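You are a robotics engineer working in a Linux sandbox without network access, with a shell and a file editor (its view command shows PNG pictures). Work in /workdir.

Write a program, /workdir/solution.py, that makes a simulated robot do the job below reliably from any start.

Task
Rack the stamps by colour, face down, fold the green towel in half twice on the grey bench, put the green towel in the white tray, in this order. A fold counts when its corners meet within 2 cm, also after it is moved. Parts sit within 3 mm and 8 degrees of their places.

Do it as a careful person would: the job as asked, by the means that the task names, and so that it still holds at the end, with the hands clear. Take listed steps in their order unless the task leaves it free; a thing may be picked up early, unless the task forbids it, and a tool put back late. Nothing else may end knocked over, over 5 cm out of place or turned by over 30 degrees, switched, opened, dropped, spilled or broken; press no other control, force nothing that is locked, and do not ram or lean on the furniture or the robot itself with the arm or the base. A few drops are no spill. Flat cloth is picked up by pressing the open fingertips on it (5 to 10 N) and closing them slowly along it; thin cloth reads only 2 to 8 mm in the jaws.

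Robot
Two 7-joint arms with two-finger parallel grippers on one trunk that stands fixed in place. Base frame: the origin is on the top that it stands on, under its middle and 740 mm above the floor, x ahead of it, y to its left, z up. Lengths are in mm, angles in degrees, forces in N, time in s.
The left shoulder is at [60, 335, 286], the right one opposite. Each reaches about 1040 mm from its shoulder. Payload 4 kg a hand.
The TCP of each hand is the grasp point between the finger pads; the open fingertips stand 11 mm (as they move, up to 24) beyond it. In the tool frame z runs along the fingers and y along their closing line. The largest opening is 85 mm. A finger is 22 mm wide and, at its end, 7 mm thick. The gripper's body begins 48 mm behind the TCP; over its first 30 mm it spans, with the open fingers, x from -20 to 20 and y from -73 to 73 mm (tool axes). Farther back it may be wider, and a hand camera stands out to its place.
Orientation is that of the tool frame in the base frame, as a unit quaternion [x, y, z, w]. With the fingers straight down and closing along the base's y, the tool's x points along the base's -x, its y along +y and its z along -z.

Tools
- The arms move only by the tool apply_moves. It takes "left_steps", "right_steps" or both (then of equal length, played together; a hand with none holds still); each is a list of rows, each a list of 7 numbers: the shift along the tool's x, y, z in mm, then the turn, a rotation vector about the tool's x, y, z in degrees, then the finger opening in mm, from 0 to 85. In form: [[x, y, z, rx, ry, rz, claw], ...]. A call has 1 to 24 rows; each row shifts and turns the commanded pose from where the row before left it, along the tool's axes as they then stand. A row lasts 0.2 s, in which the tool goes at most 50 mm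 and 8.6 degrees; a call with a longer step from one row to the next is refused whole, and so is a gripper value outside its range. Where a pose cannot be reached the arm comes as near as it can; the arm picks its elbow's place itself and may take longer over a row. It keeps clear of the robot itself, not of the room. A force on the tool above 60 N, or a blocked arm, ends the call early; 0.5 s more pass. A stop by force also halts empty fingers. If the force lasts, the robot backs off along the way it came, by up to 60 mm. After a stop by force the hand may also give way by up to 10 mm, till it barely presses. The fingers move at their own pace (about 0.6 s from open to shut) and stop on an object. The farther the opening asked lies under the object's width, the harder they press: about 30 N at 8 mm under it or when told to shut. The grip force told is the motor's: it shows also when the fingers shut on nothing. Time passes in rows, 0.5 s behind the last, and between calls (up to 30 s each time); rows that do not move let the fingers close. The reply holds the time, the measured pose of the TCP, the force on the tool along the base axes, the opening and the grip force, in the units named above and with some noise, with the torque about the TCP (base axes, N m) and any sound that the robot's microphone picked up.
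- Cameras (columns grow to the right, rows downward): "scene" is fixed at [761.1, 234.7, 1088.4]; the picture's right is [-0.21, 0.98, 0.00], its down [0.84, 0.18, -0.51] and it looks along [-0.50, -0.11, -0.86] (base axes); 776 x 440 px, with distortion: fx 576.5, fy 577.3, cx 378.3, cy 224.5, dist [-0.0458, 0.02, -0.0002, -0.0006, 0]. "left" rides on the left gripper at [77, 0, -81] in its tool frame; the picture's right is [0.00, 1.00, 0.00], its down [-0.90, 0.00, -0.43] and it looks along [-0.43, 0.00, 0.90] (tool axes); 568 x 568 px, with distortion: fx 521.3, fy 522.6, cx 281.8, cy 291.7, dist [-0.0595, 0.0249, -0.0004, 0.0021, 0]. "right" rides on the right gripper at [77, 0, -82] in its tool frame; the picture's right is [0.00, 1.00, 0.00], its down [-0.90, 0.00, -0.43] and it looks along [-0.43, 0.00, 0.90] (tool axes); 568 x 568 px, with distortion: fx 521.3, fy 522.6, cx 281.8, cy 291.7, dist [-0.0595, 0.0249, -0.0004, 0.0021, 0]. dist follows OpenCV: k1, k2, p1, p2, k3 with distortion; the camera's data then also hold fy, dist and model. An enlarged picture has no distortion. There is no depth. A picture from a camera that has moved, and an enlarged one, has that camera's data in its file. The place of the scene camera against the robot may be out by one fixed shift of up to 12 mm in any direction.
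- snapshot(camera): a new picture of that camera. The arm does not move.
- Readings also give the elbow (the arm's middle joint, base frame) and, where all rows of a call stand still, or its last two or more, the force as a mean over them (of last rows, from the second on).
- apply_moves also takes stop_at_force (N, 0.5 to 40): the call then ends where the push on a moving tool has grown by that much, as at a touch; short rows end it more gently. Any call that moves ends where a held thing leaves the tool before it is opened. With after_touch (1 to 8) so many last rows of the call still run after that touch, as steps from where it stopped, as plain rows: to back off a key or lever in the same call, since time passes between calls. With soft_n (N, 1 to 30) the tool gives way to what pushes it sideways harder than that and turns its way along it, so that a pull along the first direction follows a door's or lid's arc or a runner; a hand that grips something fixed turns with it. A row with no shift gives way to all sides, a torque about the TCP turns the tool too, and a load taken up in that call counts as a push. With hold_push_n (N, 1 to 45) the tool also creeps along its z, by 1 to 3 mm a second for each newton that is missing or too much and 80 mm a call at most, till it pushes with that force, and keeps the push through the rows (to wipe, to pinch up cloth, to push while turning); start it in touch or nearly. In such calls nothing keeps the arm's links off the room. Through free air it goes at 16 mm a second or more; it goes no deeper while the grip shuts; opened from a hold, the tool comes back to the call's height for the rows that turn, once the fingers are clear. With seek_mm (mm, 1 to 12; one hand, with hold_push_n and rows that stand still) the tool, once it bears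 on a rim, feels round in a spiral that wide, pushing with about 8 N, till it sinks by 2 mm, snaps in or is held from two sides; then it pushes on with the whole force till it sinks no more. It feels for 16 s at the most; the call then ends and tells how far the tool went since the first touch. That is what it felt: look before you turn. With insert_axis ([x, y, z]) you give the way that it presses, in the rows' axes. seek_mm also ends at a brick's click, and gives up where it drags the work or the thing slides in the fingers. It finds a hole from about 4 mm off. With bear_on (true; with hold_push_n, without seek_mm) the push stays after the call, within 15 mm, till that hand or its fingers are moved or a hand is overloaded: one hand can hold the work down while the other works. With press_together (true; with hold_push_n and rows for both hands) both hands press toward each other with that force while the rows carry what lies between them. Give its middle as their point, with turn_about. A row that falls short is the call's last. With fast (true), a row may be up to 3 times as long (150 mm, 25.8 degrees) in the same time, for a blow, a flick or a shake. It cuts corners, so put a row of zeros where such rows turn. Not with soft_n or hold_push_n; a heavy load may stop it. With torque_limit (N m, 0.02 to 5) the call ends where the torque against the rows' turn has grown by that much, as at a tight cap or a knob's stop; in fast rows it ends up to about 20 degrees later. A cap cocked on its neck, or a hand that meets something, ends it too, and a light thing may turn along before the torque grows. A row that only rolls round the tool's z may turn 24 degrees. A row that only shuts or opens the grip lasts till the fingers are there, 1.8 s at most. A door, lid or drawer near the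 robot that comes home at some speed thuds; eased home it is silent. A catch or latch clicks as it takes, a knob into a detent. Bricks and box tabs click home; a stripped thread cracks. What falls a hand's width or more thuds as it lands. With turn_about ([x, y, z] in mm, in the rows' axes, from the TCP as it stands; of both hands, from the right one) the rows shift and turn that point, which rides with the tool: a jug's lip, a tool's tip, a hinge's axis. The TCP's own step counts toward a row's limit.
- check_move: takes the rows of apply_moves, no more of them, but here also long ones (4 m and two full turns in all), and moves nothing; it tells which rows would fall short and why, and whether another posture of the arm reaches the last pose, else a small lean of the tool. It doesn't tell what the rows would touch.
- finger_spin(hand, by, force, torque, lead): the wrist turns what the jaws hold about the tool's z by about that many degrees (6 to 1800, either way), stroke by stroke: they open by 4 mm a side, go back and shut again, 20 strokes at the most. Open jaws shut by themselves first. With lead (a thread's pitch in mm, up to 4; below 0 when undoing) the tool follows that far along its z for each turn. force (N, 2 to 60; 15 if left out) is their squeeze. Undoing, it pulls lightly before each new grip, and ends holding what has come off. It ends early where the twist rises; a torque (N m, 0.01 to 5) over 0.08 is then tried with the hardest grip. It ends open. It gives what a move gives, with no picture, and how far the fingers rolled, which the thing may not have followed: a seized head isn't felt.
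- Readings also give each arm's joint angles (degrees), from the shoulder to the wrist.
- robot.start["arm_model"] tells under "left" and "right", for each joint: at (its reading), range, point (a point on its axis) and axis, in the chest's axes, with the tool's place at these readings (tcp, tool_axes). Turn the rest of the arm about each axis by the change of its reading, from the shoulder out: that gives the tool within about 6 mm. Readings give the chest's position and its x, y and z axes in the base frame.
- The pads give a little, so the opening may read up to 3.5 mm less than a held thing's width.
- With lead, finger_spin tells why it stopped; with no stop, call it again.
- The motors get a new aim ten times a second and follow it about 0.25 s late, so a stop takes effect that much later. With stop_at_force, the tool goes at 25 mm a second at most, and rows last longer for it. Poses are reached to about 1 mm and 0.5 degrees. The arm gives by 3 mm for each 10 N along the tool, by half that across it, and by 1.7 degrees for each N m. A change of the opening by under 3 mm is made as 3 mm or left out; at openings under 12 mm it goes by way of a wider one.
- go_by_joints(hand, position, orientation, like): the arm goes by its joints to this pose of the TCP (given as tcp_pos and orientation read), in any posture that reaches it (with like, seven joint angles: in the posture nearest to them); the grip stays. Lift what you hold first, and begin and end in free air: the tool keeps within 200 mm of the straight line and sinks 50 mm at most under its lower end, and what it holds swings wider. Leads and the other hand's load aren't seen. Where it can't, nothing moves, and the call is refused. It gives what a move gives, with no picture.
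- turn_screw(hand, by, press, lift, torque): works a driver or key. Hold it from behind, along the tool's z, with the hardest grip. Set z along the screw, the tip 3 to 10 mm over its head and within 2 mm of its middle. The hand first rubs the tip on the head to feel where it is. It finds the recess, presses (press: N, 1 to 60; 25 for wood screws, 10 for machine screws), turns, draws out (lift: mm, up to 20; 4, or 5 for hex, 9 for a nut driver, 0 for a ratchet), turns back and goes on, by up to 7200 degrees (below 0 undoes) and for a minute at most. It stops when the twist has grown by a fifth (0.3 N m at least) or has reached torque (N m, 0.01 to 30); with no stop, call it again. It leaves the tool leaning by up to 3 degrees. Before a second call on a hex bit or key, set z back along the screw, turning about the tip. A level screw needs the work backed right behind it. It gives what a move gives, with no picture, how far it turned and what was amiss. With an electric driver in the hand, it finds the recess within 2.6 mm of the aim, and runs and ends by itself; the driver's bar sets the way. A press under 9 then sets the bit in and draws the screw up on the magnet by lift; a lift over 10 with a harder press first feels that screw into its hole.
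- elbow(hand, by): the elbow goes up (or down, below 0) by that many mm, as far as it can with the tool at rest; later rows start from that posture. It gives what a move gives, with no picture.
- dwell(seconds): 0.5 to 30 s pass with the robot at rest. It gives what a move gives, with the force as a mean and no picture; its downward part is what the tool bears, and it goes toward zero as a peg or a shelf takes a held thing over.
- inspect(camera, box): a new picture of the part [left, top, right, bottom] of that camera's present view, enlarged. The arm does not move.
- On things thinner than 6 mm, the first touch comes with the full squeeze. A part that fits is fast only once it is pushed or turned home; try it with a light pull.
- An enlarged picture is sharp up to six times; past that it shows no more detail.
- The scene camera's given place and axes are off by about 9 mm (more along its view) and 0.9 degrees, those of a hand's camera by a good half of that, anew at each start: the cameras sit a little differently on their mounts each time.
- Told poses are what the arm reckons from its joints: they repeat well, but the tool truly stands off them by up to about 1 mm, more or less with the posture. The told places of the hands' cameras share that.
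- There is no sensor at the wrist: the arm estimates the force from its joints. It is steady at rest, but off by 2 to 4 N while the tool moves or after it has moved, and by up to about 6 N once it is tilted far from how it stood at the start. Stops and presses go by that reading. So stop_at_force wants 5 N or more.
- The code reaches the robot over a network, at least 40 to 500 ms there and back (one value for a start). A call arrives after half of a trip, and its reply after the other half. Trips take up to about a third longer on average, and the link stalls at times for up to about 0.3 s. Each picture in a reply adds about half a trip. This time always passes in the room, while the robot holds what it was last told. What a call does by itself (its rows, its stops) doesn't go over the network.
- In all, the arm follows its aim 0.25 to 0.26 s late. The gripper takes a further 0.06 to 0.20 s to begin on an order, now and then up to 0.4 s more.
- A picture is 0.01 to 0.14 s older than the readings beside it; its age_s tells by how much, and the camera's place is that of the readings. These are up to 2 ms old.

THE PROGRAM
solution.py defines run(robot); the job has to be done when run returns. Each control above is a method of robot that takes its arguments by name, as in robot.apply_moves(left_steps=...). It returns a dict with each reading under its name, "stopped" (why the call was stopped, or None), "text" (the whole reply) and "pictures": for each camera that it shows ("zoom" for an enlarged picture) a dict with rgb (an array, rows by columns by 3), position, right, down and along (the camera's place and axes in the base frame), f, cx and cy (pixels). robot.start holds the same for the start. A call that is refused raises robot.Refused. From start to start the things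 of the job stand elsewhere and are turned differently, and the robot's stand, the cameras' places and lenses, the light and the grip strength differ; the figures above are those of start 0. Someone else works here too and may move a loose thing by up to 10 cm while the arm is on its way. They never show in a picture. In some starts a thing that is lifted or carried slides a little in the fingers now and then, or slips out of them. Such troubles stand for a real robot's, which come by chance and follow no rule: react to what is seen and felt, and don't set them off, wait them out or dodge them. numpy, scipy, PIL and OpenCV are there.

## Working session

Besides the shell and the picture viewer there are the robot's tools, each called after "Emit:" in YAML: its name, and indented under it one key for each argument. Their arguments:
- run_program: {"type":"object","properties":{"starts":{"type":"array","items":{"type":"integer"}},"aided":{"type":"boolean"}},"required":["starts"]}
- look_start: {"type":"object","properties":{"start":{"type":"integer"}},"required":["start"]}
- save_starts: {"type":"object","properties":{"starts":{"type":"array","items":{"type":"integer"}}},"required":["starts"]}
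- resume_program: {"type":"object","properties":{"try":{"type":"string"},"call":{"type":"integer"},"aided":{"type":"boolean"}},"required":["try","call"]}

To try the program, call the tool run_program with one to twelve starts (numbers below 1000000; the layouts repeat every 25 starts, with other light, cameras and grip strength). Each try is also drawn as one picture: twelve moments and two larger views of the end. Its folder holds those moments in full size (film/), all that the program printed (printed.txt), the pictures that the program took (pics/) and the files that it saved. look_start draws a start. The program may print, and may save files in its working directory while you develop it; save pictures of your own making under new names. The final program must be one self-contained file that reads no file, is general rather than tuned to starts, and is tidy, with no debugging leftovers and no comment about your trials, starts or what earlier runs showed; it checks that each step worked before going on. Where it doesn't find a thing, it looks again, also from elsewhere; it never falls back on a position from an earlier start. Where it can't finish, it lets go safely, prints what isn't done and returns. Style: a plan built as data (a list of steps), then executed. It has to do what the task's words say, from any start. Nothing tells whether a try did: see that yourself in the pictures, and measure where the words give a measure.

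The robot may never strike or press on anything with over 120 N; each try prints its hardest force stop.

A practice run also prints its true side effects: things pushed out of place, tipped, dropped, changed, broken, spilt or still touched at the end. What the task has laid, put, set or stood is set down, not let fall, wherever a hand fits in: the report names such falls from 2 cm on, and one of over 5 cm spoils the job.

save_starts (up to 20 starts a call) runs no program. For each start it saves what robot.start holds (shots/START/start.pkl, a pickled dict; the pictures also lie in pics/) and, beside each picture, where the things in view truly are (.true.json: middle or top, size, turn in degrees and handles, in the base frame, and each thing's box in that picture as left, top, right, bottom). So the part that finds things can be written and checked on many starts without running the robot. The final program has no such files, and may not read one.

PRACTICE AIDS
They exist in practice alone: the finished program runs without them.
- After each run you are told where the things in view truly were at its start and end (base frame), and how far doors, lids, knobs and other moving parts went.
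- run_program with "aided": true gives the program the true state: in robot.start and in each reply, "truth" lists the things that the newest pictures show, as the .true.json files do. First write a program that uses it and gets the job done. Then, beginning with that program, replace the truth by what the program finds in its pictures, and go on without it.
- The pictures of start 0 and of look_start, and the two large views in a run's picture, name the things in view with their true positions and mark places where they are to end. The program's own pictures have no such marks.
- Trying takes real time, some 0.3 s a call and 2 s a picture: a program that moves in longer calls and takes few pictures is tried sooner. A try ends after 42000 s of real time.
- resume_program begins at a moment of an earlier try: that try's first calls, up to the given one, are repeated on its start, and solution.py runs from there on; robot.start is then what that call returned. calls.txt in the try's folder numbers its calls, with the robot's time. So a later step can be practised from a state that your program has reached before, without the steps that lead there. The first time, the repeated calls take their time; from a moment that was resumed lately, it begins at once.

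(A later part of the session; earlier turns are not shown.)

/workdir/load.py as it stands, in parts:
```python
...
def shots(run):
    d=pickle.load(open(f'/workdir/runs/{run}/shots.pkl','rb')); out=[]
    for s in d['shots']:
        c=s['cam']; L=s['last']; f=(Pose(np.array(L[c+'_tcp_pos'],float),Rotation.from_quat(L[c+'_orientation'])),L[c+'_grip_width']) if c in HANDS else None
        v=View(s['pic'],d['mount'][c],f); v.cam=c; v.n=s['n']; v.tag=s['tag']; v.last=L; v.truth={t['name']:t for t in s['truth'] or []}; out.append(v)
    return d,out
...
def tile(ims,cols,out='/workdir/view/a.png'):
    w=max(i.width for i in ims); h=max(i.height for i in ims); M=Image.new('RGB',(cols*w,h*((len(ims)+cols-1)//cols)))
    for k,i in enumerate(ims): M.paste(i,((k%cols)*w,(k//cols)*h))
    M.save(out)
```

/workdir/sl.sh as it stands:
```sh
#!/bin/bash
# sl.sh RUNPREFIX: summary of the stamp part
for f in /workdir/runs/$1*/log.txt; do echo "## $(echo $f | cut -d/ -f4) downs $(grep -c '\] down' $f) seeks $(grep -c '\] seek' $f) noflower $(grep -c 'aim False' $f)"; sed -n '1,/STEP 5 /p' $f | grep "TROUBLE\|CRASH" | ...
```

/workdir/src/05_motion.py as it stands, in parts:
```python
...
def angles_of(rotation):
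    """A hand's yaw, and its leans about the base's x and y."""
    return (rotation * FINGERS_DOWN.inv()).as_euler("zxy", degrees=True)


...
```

Emit:
run_program:
  starts: [100,105,106,107,108,110,111,112,114,116,121,122]
  aided: true

```text
start 100: the program ran to its end; ended at 1516 s after 925 calls; force stops 0; side effects: none; picture: runs/039_start100/film.png
truly, at the start (base frame, mm): red clay stamp middle [395.0, -86.0, 25.0], turned 113.0 degrees; orange clay stamp middle [279.0, -161.0, 25.0], turned 35.0 degrees; yellow clay stamp middle [425.0, -265.0, 25.0], turned 19.0 degrees; green clay stamp middle [268.0, -88.0, 25.0], turned 104.0 degrees; blue clay stamp middle [289.0, -46.0, 25.0], turned -169.0 degrees; purple clay stamp middle [270.0, -237.0, 25.0], turned -82.0 degrees; pink clay stamp middle [353.0, -228.0, 25.0], turned -128.0 degrees; white clay stamp middle [188.0, -277.0, 25.0], turned -42.0 degrees; black clay stamp middle [217.0, 8.0, 25.0], turned 40.0 degrees; green towel middle [178.0, 152.0, 19.0], its own corners [[239.0, 262.0, 1.0], [172.0, 189.0, 1.0], [37.0, 133.0, 14.0], [115.0, 54.0, 1.0]], 22% lying open; towel tray top [250.0, 510.0, 4.0], turned 90.0 degrees; white tray middle [250.0, 510.0, 15.0], turned 90.0 degrees
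truly, at the end (base frame, mm): red clay stamp middle [95.0, -213.0, 33.0], turned 68.0 degrees; orange clay stamp middle [96.0, -169.0, 33.0], turned 35.0 degrees; yellow clay stamp middle [95.0, -126.0, 33.0], turned 34.0 degrees; green clay stamp middle [140.0, -213.0, 33.0], turned 134.0 degrees; blue clay stamp middle [140.0, -169.0, 33.0], turned -169.0 degrees; purple clay stamp middle [140.0, -126.0, 33.0], turned -82.0 degrees; pink clay stamp middle [184.0, -214.0, 33.0], turned -127.0 degrees; white clay stamp middle [184.0, -169.0, 33.0], turned -42.0 degrees; black clay stamp middle [183.0, -126.0, 33.0], turned 129.0 degrees; green towel middle [251.0, 517.0, 8.0], its own corners [[155.0, 451.0, 8.0], [162.0, 452.0, 16.0], [158.0, 443.0, 15.0], [161.0, 444.0, 8.0]], 26% lying open; grey bench top [100.0, 150.0, 0.0], turned 90.0 degrees; towel tray top [250.0, 510.0, 4.0], turned 90.0 degrees; white tray middle [250.0, 510.0, 15.0], turned 90.0 degrees
rack the stamps by colour, face down: the pink stamp does not go into its hole
rack the stamps by colour, face down: the pink stamp does not go into its hole
take the towel by a short side: the towel's short side does not come free
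take the towel by a short side: the right hand did not get to [400. 186. 151.]

start 105: the program ran to its end; ended at 825 s after 433 calls; force stops 0; side effects: none; picture: runs/039_start105/film.png
truly, at the start (base frame, mm): red clay stamp middle [407.0, -3.0, 25.0], turned 10.0 degrees; orange clay stamp middle [205.0, -285.0, 25.0], turned -101.0 degrees; yellow clay stamp middle [303.0, -49.0, 25.0], turned -159.0 degrees; green clay stamp middle [208.0, -75.0, 25.0], turned -123.0 degrees; blue clay stamp middle [253.0, -256.0, 25.0], turned 63.0 degrees; purple clay stamp middle [272.0, -113.0, 25.0], turned 91.0 degrees; pink clay stamp middle [386.0, -247.0, 25.0], turned 60.0 degrees; white clay stamp middle [287.0, -352.0, 25.0], turned 21.0 degrees; black clay stamp middle [387.0, -99.0, 25.0], turned 131.0 degrees; green towel middle [183.0, 141.0, 22.0], its own corners [[296.0, 192.0, 1.0], [171.0, 183.0, 1.0], [41.0, 182.0, 1.0], [108.0, 52.0, 1.0]], 23% lying open; grey bench top [100.0, 150.0, 0.0], turned 90.0 degrees; towel tray top [250.0, 510.0, 4.0], turned 90.0 degrees
truly, at the end (base frame, mm): red clay stamp middle [97.0, -214.0, 33.0], turned -50.0 degrees; orange clay stamp middle [96.0, -169.0, 33.0], turned -101.0 degrees; yellow clay stamp middle [96.0, -126.0, 33.0], turned -159.0 degrees; green clay stamp middle [140.0, -213.0, 33.0], turned -123.0 degrees; blue clay stamp middle [141.0, -170.0, 33.0], turned -27.0 degrees; purple clay stamp middle [140.0, -126.0, 33.0], turned 75.0 degrees; pink clay stamp middle [184.0, -214.0, 33.0], turned 14.0 degrees; white clay stamp middle [184.0, -170.0, 33.0], turned 51.0 degrees; black clay stamp middle [184.0, -126.0, 33.0], turned 41.0 degrees; green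 towel middle [249.0, 517.0, 8.0], its own corners [[155.0, 450.0, 5.0], [155.0, 452.0, 12.0], [158.0, 441.0, 14.0], [154.0, 447.0, 10.0]], 26% lying open; grey bench top [100.0, 150.0, 0.0], turned 90.0 degrees; towel tray top [250.0, 510.0, 4.0], turned 90.0 degrees; white tray middle [250.0, 510.0, 15.0], turned 90.0 degrees

start 106: the program ran to its end; ended at 741 s after 407 calls; force stops 0; side effects: none; picture: runs/039_start106/film.png
truly, at the start (base frame, mm): red clay stamp middle [399.0, -126.0, 25.0], turned 4.0 degrees; orange clay stamp middle [211.0, -328.0, 25.0], turned 97.0 degrees; yellow clay stamp middle [415.0, -191.0, 25.0], turned -132.0 degrees; green clay stamp middle [323.0, -8.0, 25.0], turned 172.0 degrees; blue clay stamp middle [228.0, -150.0, 25.0], turned 124.0 degrees; purple clay stamp middle [245.0, -205.0, 25.0], turned 102.0 degrees; pink clay stamp middle [333.0, -214.0, 25.0], turned 137.0 degrees; white clay stamp middle [242.0, -255.0, 25.0], turned 84.0 degrees; black clay stamp middle [277.0, -149.0, 25.0], turned 72.0 degrees; green towel middle [182.0, 167.0, 20.0], its own corners [[273.0, 261.0, 1.0], [187.0, 207.0, 1.0], [37.0, 146.0, 1.0], [216.0, 10.0, 1.0]], 31% lying open; grey bench top [100.0, 150.0, 0.0], turned 90.0 degrees; towel tray top [250.0, 510.0, 4.0], turned 90.0 degrees
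truly, at the end (base frame, mm): red clay stamp middle [96.0, -213.0, 33.0], turned -26.0 degrees; orange clay stamp middle [96.0, -169.0, 33.0], turned 111.0 degrees; yellow clay stamp middle [96.0, -125.0, 33.0], turned -131.0 degrees; green clay stamp middle [140.0, -213.0, 33.0], turned 172.0 degrees; blue clay stamp middle [141.0, -169.0, 33.0], turned 124.0 degrees; purple clay stamp middle [140.0, -126.0, 33.0], turned 87.0 degrees; pink clay stamp middle [184.0, -214.0, 33.0], turned 127.0 degrees; white clay stamp middle [184.0, -170.0, 33.0], turned 99.0 degrees; black clay stamp middle [184.0, -125.0, 33.0], turned 72.0 degrees; green towel middle [250.0, 517.0, 8.0], its own corners [[154.0, 452.0, 5.0], [159.0, 448.0, 14.0], [160.0, 442.0, 7.0], [157.0, 450.0, 6.0]], 26% lying open; grey bench top [100.0, 150.0, 0.0], turned 90.0 degrees; towel tray top [250.0, 510.0, 4.0], turned 90.0 degrees; white tray middle [250.0, 510.0, 15.0], turned 90.0 degrees

start 107: the program ran to its end; ended at 850 s after 430 calls; force stops 0; side effects: none; picture: runs/039_start107/film.png
truly, at the start (base frame, mm): red clay stamp middle [385.0, -158.0, 25.0], turned -11.0 degrees; orange clay stamp middle [305.0, -275.0, 25.0], turned 25.0 degrees; yellow clay stamp middle [352.0, -202.0, 25.0], turned 179.0 degrees; green clay stamp middle [277.0, 1.0, 25.0], turned -112.0 degrees; blue clay stamp middle [264.0, -126.0, 25.0], turned -81.0 degrees; purple clay stamp middle [222.0, -287.0, 25.0], turned 157.0 degrees; pink clay stamp middle [432.0, -317.0, 25.0], turned 180.0 degrees; white clay stamp middle [364.0, -313.0, 25.0], turned -45.0 degrees; black clay stamp middle [399.0, -104.0, 25.0], turned 91.0 degrees; green towel middle [218.0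, 164.0, 20.0], its own corners [[330.0, 208.0, 1.0], [239.0, 188.0, 1.0], [93.0, 228.0, 1.0], [229.0, 60.0, 1.0]], 25% lying open; towel tray top [250.0, 510.0, 4.0], turned 90.0 degrees
truly, at the end (base frame, mm): red clay stamp middle [96.0, -215.0, 33.0], turned 30.0 degrees; orange clay stamp middle [96.0, -171.0, 33.0], turned 39.0 degrees; yellow clay stamp middle [95.0, -126.0, 33.0], turned 178.0 degrees; green clay stamp middle [140.0, -214.0, 33.0], turned -7.0 degrees; blue clay stamp middle [140.0, -171.0, 33.0], turned -90.0 degrees; purple clay stamp middle [140.0, -127.0, 33.0], turned 142.0 degrees; pink clay stamp middle [184.0, -215.0, 33.0], turned 60.0 degrees; white clay stamp middle [184.0, -171.0, 33.0], turned -29.0 degrees; black clay stamp middle [183.0, -126.0, 33.0], turned 91.0 degrees; green towel middle [240.0, 68.0, 11.0], its own corners [[264.0, -137.0, 23.0], [250.0, -65.0, 3.0], [259.0, 232.0, 5.0], [360.0, 195.0, 8.0]], 37% lying open; grey bench top [100.0, 150.0, 0.0], turned 90.0 degrees; towel tray top [250.0, 510.0, 4.0], turned 90.0 degrees; white tray middle [250.0, 510.0, 15.0], turned 90.0 degrees
take the towel by a short side: the towel's short side does not lie free
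take the towel by a short side: the left hand did not get to [ 413. -142.  151.]
take the towel by a short side: the towel's short side does not lie free

start 108: the program ran to its end; ended at 955 s after 502 calls; force stops 0; side effects: none; picture: runs/039_start108/film.png
truly, at the start (base frame, mm): red clay stamp middle [276.0, 43.0, 25.0], turned 140.0 degrees; orange clay stamp middle [145.0, -313.0, 25.0], turned -144.0 degrees; yellow clay stamp middle [377.0, -142.0, 25.0], turned 73.0 degrees; green clay stamp middle [220.0, -27.0, 25.0], turned -33.0 degrees; blue clay stamp middle [235.0, -145.0, 25.0], turned 164.0 degrees; purple clay stamp middle [294.0, -156.0, 25.0], turned 120.0 degrees; pink clay stamp middle [367.0, -225.0, 25.0], turned -128.0 degrees; white clay stamp middle [249.0, -292.0, 25.0], turned 108.0 degrees; black clay stamp middle [221.0, -74.0, 25.0], turned -73.0 degrees; green towel middle [113.0, 172.0, 20.0], its own corners [[229.0, 218.0, 1.0], [136.0, 203.0, 1.0], [-22.0, 244.0, 1.0], [31.0, 55.0, 1.0]], 28% lying open; towel tray top [250.0, 510.0, 4.0], turned 90.0 degrees; white tray middle [250.0, 510.0, 15.0], turned 90.0 degrees
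truly, at the end (base frame, mm): red clay stamp middle [96.0, -215.0, 33.0], turned -175.0 degrees; orange clay stamp middle [96.0, -170.0, 33.0], turned -159.0 degrees; yellow clay stamp middle [96.0, -127.0, 33.0], turned 74.0 degrees; green clay stamp middle [141.0, -214.0, 33.0], turned 71.0 degrees; blue clay stamp middle [140.0, -171.0, 33.0], turned 164.0 degrees; purple clay stamp middle [140.0, -127.0, 33.0], turned 121.0 degrees; pink clay stamp middle [184.0, -215.0, 33.0], turned -127.0 degrees; white clay stamp middle [185.0, -170.0, 33.0], turned 94.0 degrees; black clay stamp middle [184.0, -127.0, 33.0], turned -73.0 degrees; green towel middle [252.0, 517.0, 8.0], its own corners [[165.0, 446.0, 14.0], [161.0, 442.0, 7.0], [163.0, 438.0, 9.0], [165.0, 437.0, 10.0]], 26% lying open; grey bench top [100.0, 150.0, 0.0], turned 90.0 degrees; towel tray top [250.0, 510.0, 4.0], turned 90.0 degrees; white tray middle [250.0, 510.0, 15.0], turned 90.0 degrees
take the towel's flat side: the towel does not lie flat

start 110: the program ran to its end; ended at 1015 s after 532 calls; force stops 0; side effects: none; picture: runs/039_start110/film.png
truly, at the start (base frame, mm): red clay stamp middle [310.0, -48.0, 25.0], turned -168.0 degrees; orange clay stamp middle [193.0, -313.0, 25.0], turned -82.0 degrees; yellow clay stamp middle [378.0, -194.0, 25.0], turned 91.0 degrees; green clay stamp middle [319.0, 44.0, 25.0], turned 88.0 degrees; blue clay stamp middle [249.0, -153.0, 25.0], turned -64.0 degrees; purple clay stamp middle [262.0, -314.0, 25.0], turned -5.0 degrees; pink clay stamp middle [421.0, -192.0, 25.0], turned -44.0 degrees; white clay stamp middle [330.0, -189.0, 25.0], turned 93.0 degrees; black clay stamp middle [388.0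, -42.0, 25.0], turned -158.0 degrees; green towel middle [150.0, 173.0, 21.0], its own corners [[242.0, 264.0, 1.0], [156.0, 212.0, 1.0], [1.0, 138.0, 1.0], [200.0, 54.0, 1.0]], 28% lying open; grey bench top [100.0, 150.0, 0.0], turned 90.0 degrees; towel tray top [250.0, 510.0, 4.0], turned 90.0 degrees
truly, at the end (base frame, mm): red clay stamp middle [96.0, -214.0, 33.0], turned -47.0 degrees; orange clay stamp middle [96.0, -170.0, 33.0], turned -81.0 degrees; yellow clay stamp middle [96.0, -125.0, 33.0], turned 76.0 degrees; green clay stamp middle [140.0, -214.0, 33.0], turned 103.0 degrees; blue clay stamp middle [140.0, -169.0, 33.0], turned -65.0 degrees; purple clay stamp middle [140.0, -126.0, 33.0], turned -19.0 degrees; pink clay stamp middle [184.0, -213.0, 33.0], turned -44.0 degrees; white clay stamp middle [184.0, -170.0, 33.0], turned 108.0 degrees; black clay stamp middle [184.0, -126.0, 33.0], turned 111.0 degrees; green towel middle [247.0, 517.0, 9.0], its own corners [[152.0, 451.0, 15.0], [152.0, 451.0, 10.0], [152.0, 451.0, 12.0], [160.0, 438.0, 11.0]], 26% lying open; grey bench top [100.0, 150.0, 0.0], turned 90.0 degrees; towel tray top [246.0, 529.0, 4.0], turned 91.0 degrees; white tray middle [246.0, 529.0, 15.0], turned 91.0 degrees
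take the towel by a short side: the towel's short side does not come free

start 111: the program ran to its end; ended at 967 s after 468 calls; force stops 0; side effects: none; picture: runs/039_start111/film.png
truly, at the start (base frame, mm): red clay stamp middle [379.0, 22.0, 25.0], turned 39.0 degrees; orange clay stamp middle [219.0, -219.0, 25.0], turned 178.0 degrees; yellow clay stamp middle [418.0, -142.0, 25.0], turned 92.0 degrees; green clay stamp middle [225.0, 56.0, 25.0], turned 176.0 degrees; blue clay stamp middle [243.0, -175.0, 25.0], turned 122.0 degrees; purple clay stamp middle [286.0, -94.0, 25.0], turned 87.0 degrees; pink clay stamp middle [306.0, -178.0, 25.0], turned -109.0 degrees; white clay stamp middle [226.0, -129.0, 25.0], turned -160.0 degrees; black clay stamp middle [272.0, -17.0, 25.0], turned 20.0 degrees; green towel middle [122.0, 140.0, 19.0], its own corners [[227.0, 203.0, 1.0], [135.0, 174.0, 1.0], [-5.0, 187.0, 1.0], [126.0, 10.0, 1.0]], 28% lying open; towel tray top [250.0, 510.0, 4.0], turned 90.0 degrees; white tray middle [250.0, 510.0, 15.0], turned 90.0 degrees
truly, at the end (base frame, mm): red clay stamp middle [96.0, -214.0, 33.0], turned -21.0 degrees; orange clay stamp middle [96.0, -170.0, 33.0], turned 164.0 degrees; yellow clay stamp middle [95.0, -126.0, 33.0], turned 91.0 degrees; green clay stamp middle [140.0, -214.0, 33.0], turned 176.0 degrees; blue clay stamp middle [140.0, -170.0, 33.0], turned 137.0 degrees; purple clay stamp middle [140.0, -125.0, 33.0], turned 72.0 degrees; pink clay stamp middle [184.0, -214.0, 33.0], turned -124.0 degrees; white clay stamp middle [184.0, -169.0, 33.0], turned -161.0 degrees; black clay stamp middle [184.0, -126.0, 33.0], turned 19.0 degrees; green towel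 middle [256.0, 46.0, 8.0], its own corners [[341.0, 62.0, 1.0], [358.0, 137.0, 8.0], [286.0, 184.0, 5.0], [312.0, -52.0, 1.0]], 38% lying open; grey bench top [100.0, 150.0, 0.0], turned 90.0 degrees; towel tray top [250.0, 510.0, 4.0], turned 90.0 degrees; white tray middle [250.0, 510.0, 15.0], turned 90.0 degrees
take the towel's flat side: the towel does not lie flat
take the towel by a short side: the right hand did not get to [346. 177. 191.]
take the towel's flat side: the towel does not lie flat

start 112: the program ran to its end; ended at 1024 s after 561 calls; force stops 0; side effects: none; picture: runs/039_start112/film.png
truly, at the start (base frame, mm): red clay stamp middle [382.0, -82.0, 25.0], turned -93.0 degrees; orange clay stamp middle [306.0, -110.0, 25.0], turned -127.0 degrees; yellow clay stamp middle [387.0, -182.0, 25.0], turned -127.0 degrees; green clay stamp middle [255.0, -56.0, 25.0], turned 97.0 degrees; blue clay stamp middle [270.0, -207.0, 25.0], turned 76.0 degrees; purple clay stamp middle [234.0, -294.0, 25.0], turned -47.0 degrees; pink clay stamp middle [344.0, -248.0, 25.0], turned 112.0 degrees; white clay stamp middle [327.0, -166.0, 25.0], turned -27.0 degrees; black clay stamp middle [231.0, -127.0, 25.0], turned -55.0 degrees; green towel middle [197.0, 190.0, 22.0], its own corners [[298.0, 252.0, 1.0], [200.0, 219.0, 1.0], [59.0, 237.0, 1.0], [157.0, 43.0, 1.0]], 28% lying open; grey bench top [100.0, 150.0, 0.0], turned 90.0 degrees; towel tray top [250.0, 510.0, 4.0], turned 90.0 degrees
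truly, at the end (base frame, mm): red clay stamp middle [95.0, -214.0, 33.0], turned -137.0 degrees; orange clay stamp middle [95.0, -170.0, 33.0], turned -112.0 degrees; yellow clay stamp middle [96.0, -127.0, 33.0], turned -127.0 degrees; green clay stamp middle [140.0, -214.0, 33.0], turned -158.0 degrees; blue clay stamp middle [140.0, -170.0, 33.0], turned 76.0 degrees; purple clay stamp middle [140.0, -126.0, 33.0], turned -47.0 degrees; pink clay stamp middle [184.0, -214.0, 33.0], turned 98.0 degrees; white clay stamp middle [183.0, -170.0, 33.0], turned -27.0 degrees; black clay stamp middle [183.0, -126.0, 33.0], turned -55.0 degrees; green towel middle [314.0, 47.0, 5.0], its own corners [[354.0, 180.0, 3.0], [316.0, -72.0, 36.0], [411.0, -120.0, 5.0], [471.0, 166.0, -4.0]], 59% lying open; grey bench top [100.0, 150.0, 0.0], turned 90.0 degrees; towel tray top [250.0, 510.0, 4.0], turned 90.0 degrees; white tray middle [250.0, 510.0, 15.0], turned 90.0 degrees
take the towel's flat side: the towel did not slide to the bench's edge
take the towel's flat side: the towel did not slide to the bench's edge
take the towel's flat side: the towel did not slide to the bench's edge

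start 114: the program ran to its end; ended at 734 s after 430 calls; force stops 0; side effects: none; picture: runs/039_start114/film.png
truly, at the start (base frame, mm): red clay stamp middle [355.0, -64.0, 25.0], turned -43.0 degrees; orange clay stamp middle [178.0, -294.0, 25.0], turned -168.0 degrees; yellow clay stamp middle [302.0, -68.0, 25.0], turned 75.0 degrees; green clay stamp middle [218.0, -116.0, 25.0], turned 174.0 degrees; blue clay stamp middle [204.0, -60.0, 25.0], turned 80.0 degrees; purple clay stamp middle [341.0, -181.0, 25.0], turned 127.0 degrees; pink clay stamp middle [356.0, -287.0, 25.0], turned -174.0 degrees; white clay stamp middle [231.0, -243.0, 25.0], turned -6.0 degrees; black clay stamp middle [355.0, 6.0, 25.0], turned 54.0 degrees; green towel middle [200.0, 170.0, 17.0], its own corners [[277.0, 265.0, 1.0], [185.0, 202.0, 1.0], [48.0, 164.0, 1.0], [248.0, 22.0, 1.0]], 31% lying open; grey bench top [100.0, 150.0, 0.0], turned 90.0 degrees; towel tray top [250.0, 510.0, 4.0], turned 90.0 degrees
truly, at the end (base frame, mm): red clay stamp middle [97.0, -214.0, 33.0], turned 47.0 degrees; orange clay stamp middle [96.0, -171.0, 33.0], turned -168.0 degrees; yellow clay stamp middle [96.0, -125.0, 33.0], turned 58.0 degrees; green clay stamp middle [140.0, -215.0, 33.0], turned 179.0 degrees; blue clay stamp middle [140.0, -170.0, 33.0], turned 80.0 degrees; purple clay stamp middle [140.0, -126.0, 33.0], turned 127.0 degrees; pink clay stamp middle [184.0, -214.0, 33.0], turned -175.0 degrees; white clay stamp middle [184.0, -171.0, 33.0], turned -7.0 degrees; black clay stamp middle [184.0, -126.0, 33.0], turned 54.0 degrees; green towel middle [251.0, 510.0, 8.0], its own corners [[158.0, 438.0, 5.0], [161.0, 439.0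, 16.0], [162.0, 431.0, 7.0], [161.0, 434.0, 6.0]], 26% lying open; grey bench top [100.0, 150.0, 0.0], turned 90.0 degrees; towel tray top [250.0, 510.0, 4.0], turned 90.0 degrees; white tray middle [250.0, 510.0, 15.0], turned 90.0 degrees

start 116: the program ran to its end; ended at 834 s after 476 calls; force stops 0; side effects: none; picture: runs/039_start116/film.png
truly, at the start (base frame, mm): red clay stamp middle [316.0, -28.0, 25.0], turned -74.0 degrees; orange clay stamp middle [303.0, -355.0, 25.0], turned -172.0 degrees; yellow clay stamp middle [405.0, -93.0, 25.0], turned 117.0 degrees; green clay stamp middle [223.0, -42.0, 25.0], turned -82.0 degrees; blue clay stamp middle [276.0, -136.0, 25.0], turned -15.0 degrees; purple clay stamp middle [378.0, -177.0, 25.0], turned 110.0 degrees; pink clay stamp middle [343.0, -308.0, 25.0], turned -135.0 degrees; white clay stamp middle [191.0, -300.0, 25.0], turned 89.0 degrees; black clay stamp middle [317.0, -101.0, 25.0], turned -81.0 degrees; green towel middle [175.0, 174.0, 21.0], its own corners [[259.0, 277.0, 1.0], [177.0, 217.0, 1.0], [30.0, 185.0, 12.0], [186.0, 86.0, 1.0]], 25% lying open; towel tray top [250.0, 510.0, 4.0], turned 90.0 degrees
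truly, at the end (base frame, mm): red clay stamp middle [96.0, -214.0, 33.0], turned -13.0 degrees; orange clay stamp middle [95.0, -170.0, 33.0], turned -172.0 degrees; yellow clay stamp middle [96.0, -126.0, 33.0], turned 117.0 degrees; green clay stamp middle [141.0, -215.0, 33.0], turned 38.0 degrees; blue clay stamp middle [140.0, -169.0, 33.0], turned 0.0 degrees; purple clay stamp middle [140.0, -125.0, 33.0], turned 110.0 degrees; pink clay stamp middle [184.0, -213.0, 33.0], turned 150.0 degrees; white clay stamp middle [184.0, -170.0, 33.0], turned 89.0 degrees; black clay stamp middle [183.0, -126.0, 33.0], turned -95.0 degrees; green towel middle [333.0, 35.0, 6.0], its own corners [[339.0, -93.0, 3.0], [336.0, 122.0, 2.0], [465.0, 173.0, -10.0], [453.0, -116.0, 1.0]], 55% lying open; grey bench top [100.0, 150.0, 0.0], turned 90.0 degrees; towel tray top [250.0, 510.0, 4.0], turned 90.0 degrees; white tray middle [250.0, 510.0, 15.0], turned 90.0 degrees
take the towel by a short side: the towel's short side does not come free
take the towel by a short side: the towel's short side does not lie free
take the towel's flat side: the towel did not slide to the bench's edge

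start 121: the program ran to its end; ended at 764 s after 458 calls; force stops 0; side effects: none; picture: runs/039_start121/film.png
truly, at the start (base frame, mm): red clay stamp middle [410.0, -84.0, 25.0], turned -36.0 degrees; orange clay stamp middle [145.0, -282.0, 25.0], turned -45.0 degrees; yellow clay stamp middle [307.0, -147.0, 25.0], turned 100.0 degrees; green clay stamp middle [289.0, 38.0, 25.0], turned 37.0 degrees; blue clay stamp middle [261.0, -91.0, 25.0], turned -178.0 degrees; purple clay stamp middle [381.0, -168.0, 25.0], turned 79.0 degrees; pink clay stamp middle [321.0, -191.0, 25.0], turned -23.0 degrees; white clay stamp middle [264.0, -372.0, 25.0], turned 63.0 degrees; black clay stamp middle [218.0, 12.0, 25.0], turned 117.0 degrees; green towel middle [202.0, 169.0, 18.0], its own corners [[317.0, 224.0, 1.0], [219.0, 210.0, 1.0], [53.0, 237.0, 1.0], [157.0, 105.0, 31.0]], 23% lying open; towel tray top [250.0, 510.0, 4.0], turned 90.0 degrees
truly, at the end (base frame, mm): red clay stamp middle [96.0, -213.0, 33.0], turned -81.0 degrees; orange clay stamp middle [96.0, -169.0, 33.0], turned -74.0 degrees; yellow clay stamp middle [96.0, -125.0, 33.0], turned 85.0 degrees; green clay stamp middle [140.0, -213.0, 33.0], turned 37.0 degrees; blue clay stamp middle [140.0, -169.0, 33.0], turned -164.0 degrees; purple clay stamp middle [140.0, -126.0, 33.0], turned 79.0 degrees; pink clay stamp middle [184.0, -214.0, 33.0], turned -23.0 degrees; white clay stamp middle [183.0, -169.0, 33.0], turned -57.0 degrees; black clay stamp middle [184.0, -125.0, 33.0], turned 117.0 degrees; green towel middle [250.0, 517.0, 8.0], its own corners [[159.0, 444.0, 9.0], [167.0, 440.0, 13.0], [164.0, 437.0, 12.0], [160.0, 442.0, 11.0]],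 26% lying open; grey bench top [100.0, 150.0, 0.0], turned 90.0 degrees; towel tray top [250.0, 510.0, 4.0], turned 90.0 degrees; white tray middle [250.0, 510.0, 15.0], turned 90.0 degrees

start 122: the program ran to its end; ended at 918 s after 560 calls; force stops 0; side effects: none; picture: runs/039_start122/film.png
truly, at the start (base frame, mm): red clay stamp middle [392.0, -22.0, 25.0], turned -122.0 degrees; orange clay stamp middle [311.0, -103.0, 25.0], turned 100.0 degrees; yellow clay stamp middle [399.0, -126.0, 25.0], turned -128.0 degrees; green clay stamp middle [267.0, -31.0, 25.0], turned -154.0 degrees; blue clay stamp middle [230.0, -119.0, 25.0], turned 37.0 degrees; purple clay stamp middle [333.0, -192.0, 25.0], turned 126.0 degrees; pink clay stamp middle [383.0, -203.0, 25.0], turned -155.0 degrees; white clay stamp middle [386.0, -246.0, 25.0], turned -172.0 degrees; black clay stamp middle [366.0, 53.0, 25.0], turned 178.0 degrees; green towel middle [169.0, 193.0, 20.0], its own corners [[220.0, 310.0, 2.0], [157.0, 240.0, 1.0], [21.0, 177.0, 1.0], [184.0, 107.0, 1.0]], 25% lying open; white tray middle [250.0, 510.0, 15.0], turned 90.0 degrees
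truly, at the end (base frame, mm): red clay stamp middle [96.0, -214.0, 33.0], turned 178.0 degrees; orange clay stamp middle [96.0, -171.0, 33.0], turned 115.0 degrees; yellow clay stamp middle [96.0, -127.0, 33.0], turned -143.0 degrees; green clay stamp middle [140.0, -214.0, 33.0], turned 175.0 degrees; blue clay stamp middle [140.0, -171.0, 33.0], turned 37.0 degrees; purple clay stamp middle [341.0, -198.0, 11.0], turned 46.0 degrees; pink clay stamp middle [184.0, -215.0, 33.0], turned -140.0 degrees; white clay stamp middle [184.0, -171.0, 33.0], turned -172.0 degrees; black clay stamp middle [184.0, -127.0, 33.0], turned 163.0 degrees; green towel middle [169.0, 193.0, 20.0], its own corners [[220.0, 310.0, 2.0], [157.0, 240.0, 1.0], [21.0, 177.0, 1.0], [184.0, 107.0, 1.0]], 25% lying open; towel tray top [250.0, 510.0, 4.0], turned 90.0 degrees
rack the stamps by colour, face down: the purple stamp does not go into its hole
check the rack: not in the rack: purple stamp
check the rack: not in the rack: purple stamp
check the rack: not in the rack: purple stamp
check the rack: not in the rack: purple stamp
```

```bash
cd /workdir; cp -r src src_good2; grep -v "ease\|elbow\|stop\]" runs/039_start122/log.txt | grep -A34 "== purple" | cut -c1-120 | sed -E 's/^\[([0-9]+) [^]]*\]/\1/; s/ +/ /g' | awk 'NR<10 || NR>26'; grep -v "ease\|elbow\|stop\]" runs/039_start100/log.txt | grep -A8 "== pink" | cut -c1-120 | sed -E 's/^\[([0-9]+) [^]]*\]/\1/; s/ +/ /g'; ./sl.sh 039 | grep "##"; sed -n 16,126p src/20_stampvision.py | grep -n "def find_shaded_flower" -B42 -A22
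```

```text
107 == purple stamp
107 grip (63.925, 0, 135, 120)
114 gripped 21.6 [ 0.88 0.95 53.3 ] [134.97 0.41 0.08]
119 aim [-1.66 1.86] [0.18 0.09] 0.88
127 down [ 0.85 -0.32 2.65]
130 aim [-0.11 -0.25] [0.46 0.12] 0.92
141 down [-0.49 -0.01 -0.6 ]
144 aim [-1.47 1.85] [ 0.37 -0.13] 0.89
148 down [-0.13 -0.31 -0.6 ]
246 down [-0.13 -0.19 -0.2 ]
249 aim [-1.98 1.97] [ 0.57 -0.08] 1.0
255 down [ 0.37 -0.53 -1. ]
255 TROUBLE rack the stamps by colour, face down the purple stamp does not go into its hole
260 STEP 1 rack the stamps by colour, face down
297 survey {'yellow': (5, 3), 'green': (6, 4), 'purple': (8, 0), 'blue': (7, 4), 'orange': (4, 3), 'pink': 
297 == pink stamp
297 grip (63.925, 0, 135, 150)
304 gripped 22.0 [ 0.14 -0.42 53.31] [134.97 -0.04 -0.11]
200 == pink stamp
200 grip (63.0, -10, 135, 135)
207 gripped 21.6 [ 8.32 0.45 53.45] [135.21 7.37 7.03]
212 aim [-1.45 0.42] [ 0.31 -0.61] 0.99
223 down [ 0.03 -0.1 -0.07]
226 aim [-0.69 -0. ] [ 0.52 -0.46] 0.96
237 down [ 0.27 0.12 -0.47]
240 aim [-1.3 1.27] [ 0.22 -0.41] 0.96
246 down [-0.82 -0.15 -0.47]
--
390 == pink stamp
390 grip (63.0, -10, 135, 135)
398 gripped 21.6 [ 6.76 0.45 54.31] [135.57 7.07 6.67]
403 aim [-1.68 0.99] [ 0.49 -0.71] 0.93
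414 down [-0.64 -0.13 -0.57]
417 aim [-0.73 0.42] [ 0.48 -0.65] 0.97
428 down [-0.09 1.05 -0.67]
431 aim [-1.76 2.04] [ 0.44 -0.71] 0.96
442 down [ 0.13 -0.27 -0.57]
--
567 == pink stamp
567 grip (63.0, -10, 135, 135)
574 gripped 21.6 [ 7.07 -0.21 55.18] [135.47 6.94 6.96]
579 aim [-1.34 1.07] [ 0.46 -0.7 ] 0.97
587 down [ 1.01 -0.87 -21.97]
589 == red stamp
589 grip ((57.94657376022771), 20, 165, 120)
596 gripped 22.0 [-15.73 0.23 54.8 ] [165.8 -5.01 -19.36]
601 aim [-1. -1.12] [-0.36 -0.78] 0.76
## 039_start100 downs 37 seeks 0 noflower 0
## 039_start105 downs 9 seeks 0 noflower 0
## 039_start106 downs 9 seeks 0 noflower 0
## 039_start107 downs 9 seeks 0 noflower 0
## 039_start108 downs 9 seeks 0 noflower 0
## 039_start110 downs 13 seeks 0 noflower 0
## 039_start111 downs 9 seeks 0 noflower 0
## 039_start112 downs 9 seeks 0 noflower 0
## 039_start114 downs 9 seeks 0 noflower 0
## 039_start116 downs 10 seeks 0 noflower 0
## 039_start121 downs 11 seeks 0 noflower 0
## 039_start122 downs 21 seeks 0 noflower 0
26-                        for weight, angle in kernels], 0)
27-    fits = [fit_circle(view, grid.points[at], RING_RADIUS) for at in peaks(roundness, 0.5, 25)[:16]]
28-    return np.array([centre for centre, radius, share in fits
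29-                     if share > 0.8 and abs(radius - RING_RADIUS) < 2.2]).reshape(-1, 3)
30-
31-
32-def rosette(view, centre, petals):
33-    """The share of the contrast round a point that repeats so many times in a turn, and its depth."""
34-    values = view.sample(circle_points(centre, np.linspace(3.5, 7.5, 8), 96))
35-    power = (np.abs(np.fft.rfft(values, axis=0) / 96) ** 2).sum(2).mean(1)
36-    return (power[petals] + power[2 * petals]) / (power[2:].sum() + 2), np.sqrt(power[petals])
37-
38-
39-def petal_shares(view, grid, counts):
40-    """For each number of petals, how much each place of a level raster looks like the centre of such a flower."""
41-    image = view.sample(grid.points)
42-    weight, angle = polar_kernel(6.2, 0.6, grid.cell)
43-    spread = (cv2.filter2D(image * image, -1, weight) - cv2.filter2D(image, -1, weight) ** 2).sum(2)
44-    kernels = [[weight * wave(n * angle) for wave in (np.cos, np.sin)] for n in counts]
45-    return np.array([sum((cv2.filter2D(image, -1, k - weight * k.sum()) ** 2).sum(2) for k in pair)
46-                     for pair in kernels]) * 2 / (spread + 40) * view.shows(grid.points, 8)
47-
48-
49-def fit_flower(view, start, petals):
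50-    """The exact centre of a flower near a point."""
51-    fit = optimize.minimize(lambda shift: -rosette(view, start + at_height(shift, 0), petals)[0], (0, 0),
52-                            method="Nelder-Mead", options=dict(xatol=0.02, fatol=1, initial_simplex=0.3 * np.eye(3, 2)))
53-    return start + at_height(fit.x, 0)
54-
55-
56-def find_flowers(view, grid):
57-    """The flower prints in a level raster, as (centre, number of petals, depth of contrast)."""
58-    counts = range(3, 13)
59-    shares = petal_shares(view, grid, counts)
60-    for at in peaks(shares.max(0), 0.25, 10 / grid.cell)[:40]:
61-        petals = counts[shares[(slice(None), *at)].argmax()]
62-        centre = fit_flower(view, grid.points[at], petals)
63-        share, depth = rosette(view, centre, petals)
64-        if share > 0.55 + 0.9 / petals:
65-            yield centre, petals, depth
66-
67-
68:def find_shaded_flower(view, near, petals, reach):
69-    """The likeliest centre of a known flower that lies in the fingers' shade, within reach of a point."""
70-    grid, view = Grid(near - reach - 10, near + reach + 10, near[2], 0.3), copy.copy(view)
71-    view.rgb = 150 * tint(view.rgb, 128).astype(np.float32)
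72-    shares = petal_shares(view, grid, [petals])[0] * (length(grid.points - near) < reach)
73-    centres = [fit_flower(view, grid.points[at], petals) for at in peaks(shares, 0, 10)[:5]]
74-    return max(centres, key=lambda centre: np.prod(rosette(view, centre, petals)) * (1.5 * reach - length(centre - near)),
75-               default=near)
76-
77-
78-def find_stamp_tops(view, grid):
79-    """The stamps that stand on their faces, known by the flowers on their backs: (centre, petals, colour)."""
80-    for centre, petals, depth in find_flowers(view, grid):
81-        outline = circle_points(centre, [8.8, 12.5])
82-        rim, outside = view.sample(outline).transpose(1, 0, 2)
83-        colour = np.median(rim, 0)
84-        uneven = np.percentile(length(rim - colour), 75)
85-        if (uneven < 25 + depth and view.shows(outline).all()
86-                and np.percentile(length(outside - rim), 70) > max(15, 1.5 * uneven)):
87-            yield centre, petals, colour
88-
89-
90-def colour_name(shade):
```

```bash
cd /workdir && cat > t_ins.py <<'E'
exec(open('/workdir/load.py').read())
ims=[]
for run,col,lo,hi in (('039_start122','purple',108,262),('039_start100','pink',205,300),('039_start100','pink',570,590)):
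    d,vs=shots(run); k=0
    for v in vs:
        if lo<=v.n<=hi:
            t=v.truth.get(col+' clay stamp'); p=v.fingers[0]
            if not t: continue
            if k==0: print(t)
            print(v.n,t['centre'],t.get('tilt'),'tool',p.rotation.inv().apply(np.array(t['centre'])-p.position),v.fingers[1],angles_of(p.rotation))
            if k in (1,2,6): ims.append(Image.fromarray(v.rgb.astype('uint8')).crop((160,280,410,568)).resize((500,576),Image.BICUBIC))
            k+=1
tile(ims[:6],3)
E
python3 t_ins.py; grep -v "ease\|elbow" runs/039_start122/log.txt | sed -n '/^\[255 /,/^\[260 /p' | cut -c1-200; sed -n 255,262p runs/039_start122/calls.txt
```

```text
{'name': 'purple clay stamp', 'centre': [333.0, -192.0, 25.0], 'size': [22.0, 22.0, 50.0], 'yaw': 126.0, 'tilt': 0, 'foot_top_z': [0.0, 50.0]}
110 [333.0, -192.0, 25.0] 0 tool [  1.12   1.45 108.71] 50.8 [134.97  -0.26  -0.02]
119 [141.0, -125.0, 92.0] 0 tool [ 2.08  0.42 31.39] 21.6 [119.9    0.4   -0.23]
130 [138.0, -122.0, 95.0] 5 tool [ 0.63  0.24 31.1 ] 21.6 [119.74   0.3   -0.17]
144 [140.0, -123.0, 95.0] 8 tool [-0.2   0.46 30.9 ] 21.6 [120.26   0.48   0.38]
151 [138.0, -121.0, 95.0] 11 tool [-0.3   0.49 31.3 ] 21.6 [120.25   0.71  -0.14]
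165 [137.0, -122.0, 95.0] 11 tool [-0.4   0.67 31.  ] 21.6 [119.9    0.16   0.04]
172 [138.0, -120.0, 96.0] 13 tool [-1.24  0.58 30.81] 21.6 [119.9    0.21   0.14]
185 [136.0, -120.0, 96.0] 14 tool [-1.37  0.37 30.61] 21.6 [119.9    0.37   0.18]
196 [137.0, -121.0, 96.0] 16 tool [-1.41  0.59 30.1 ] 21.6 [120.     0.14  -0.21]
203 [138.0, -119.0, 96.0] 19 tool [-2.31  0.45 29.6 ] 21.6 [120.     0.24  -0.27]
217 [135.0, -117.0, 97.0] 19 tool [-1.63  0.87 29.51] 21.6 [120.41   0.27   0.24]
231 [134.0, -120.0, 97.0] 20 tool [-1.9   0.91 29.31] 21.6 [120.25   0.61  -0.09]
238 [137.0, -117.0, 97.0] 20 tool [-2.35  0.37 29.52] 21.6 [119.9    0.67   0.01]
249 [134.0, -118.0, 97.0] 21 tool [-2.13  1.09 29.42] 21.6 [119.84   0.37   0.18]
{'name': 'pink clay stamp', 'centre': [184.0, -213.0, 95.0], 'size': [22.0, 22.0, 50.0], 'yaw': -127.0, 'tilt': 0, 'foot_top_z': [70.0, 120.0]}
212 [184.0, -213.0, 95.0] 0 tool [ 3.52 -0.01 29.44] 21.6 [135.72   7.28   7.21]
226 [182.0, -212.0, 95.0] 0 tool [ 2.82  0.01 29.67] 21.6 [135.81   7.46   6.77]
240 [182.0, -213.0, 95.0] 1 tool [ 2.83 -0.04 29.86] 21.6 [135.85   7.18   7.  ]
249 [183.0, -211.0, 95.0] 2 tool [ 3.56  0.09 29.44] 21.6 [135.84   7.65   6.94]
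263 [182.0, -212.0, 95.0] 2 tool [ 3.12 -0.15 29.62] 21.6 [135.26   7.13   7.37]
272 [182.0, -211.0, 95.0] 3 tool [ 2.49  0.33 29.94] 21.6 [135.22   7.25   7.33]
286 [180.0, -211.0, 95.0] 3 tool [ 2.95  0.25 29.75] 21.6 [135.47   7.4    7.15]
300 [182.0, -213.0, 96.0] 3 tool [ 3.29  0.3  28.57] 21.6 [135.63   7.43   7.27]
{'name': 'pink clay stamp', 'centre': [350.0, -224.0, 25.0], 'size': [22.0, 22.0, 50.0], 'yaw': -127.0, 'tilt': 0, 'foot_top_z': [0.0, 50.0]}
570 [350.0, -224.0, 25.0] 0 tool [ 16.19   2.11 109.64] 50.0 [135.48   7.05   6.92]
579 [183.0, -213.0, 95.0] 0 tool [ 2.12 -0.02 30.98] 21.6 [135.46   6.8    6.9 ]
[255 369.9s 476]   [stop] stopped in row 4 (left hand): the force on the tool changed by as much as was asked; the commanded pose now li
[255 369.9s 476] down [ 0.37 -0.53 -1.  ]
[255 369.9s 476] TROUBLE rack the stamps by colour, face down the purple stamp does not go into its hole
[258 379.7s 486]   [stop] stopped in row 23 (left hand): the force on the tool changed by as much as was asked; the commanded pose now l
[260 382.9s 489] STEP 1 rack the stamps by colour, face down
255 369.9 s apply_moves
256 371.2 s apply_moves
257 374.4 s apply_moves
258 379.7 s apply_moves
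259 381.4 s apply_moves
260 382.9 s apply_moves
261 386.2 s apply_moves
262 387.4 s dwell
```

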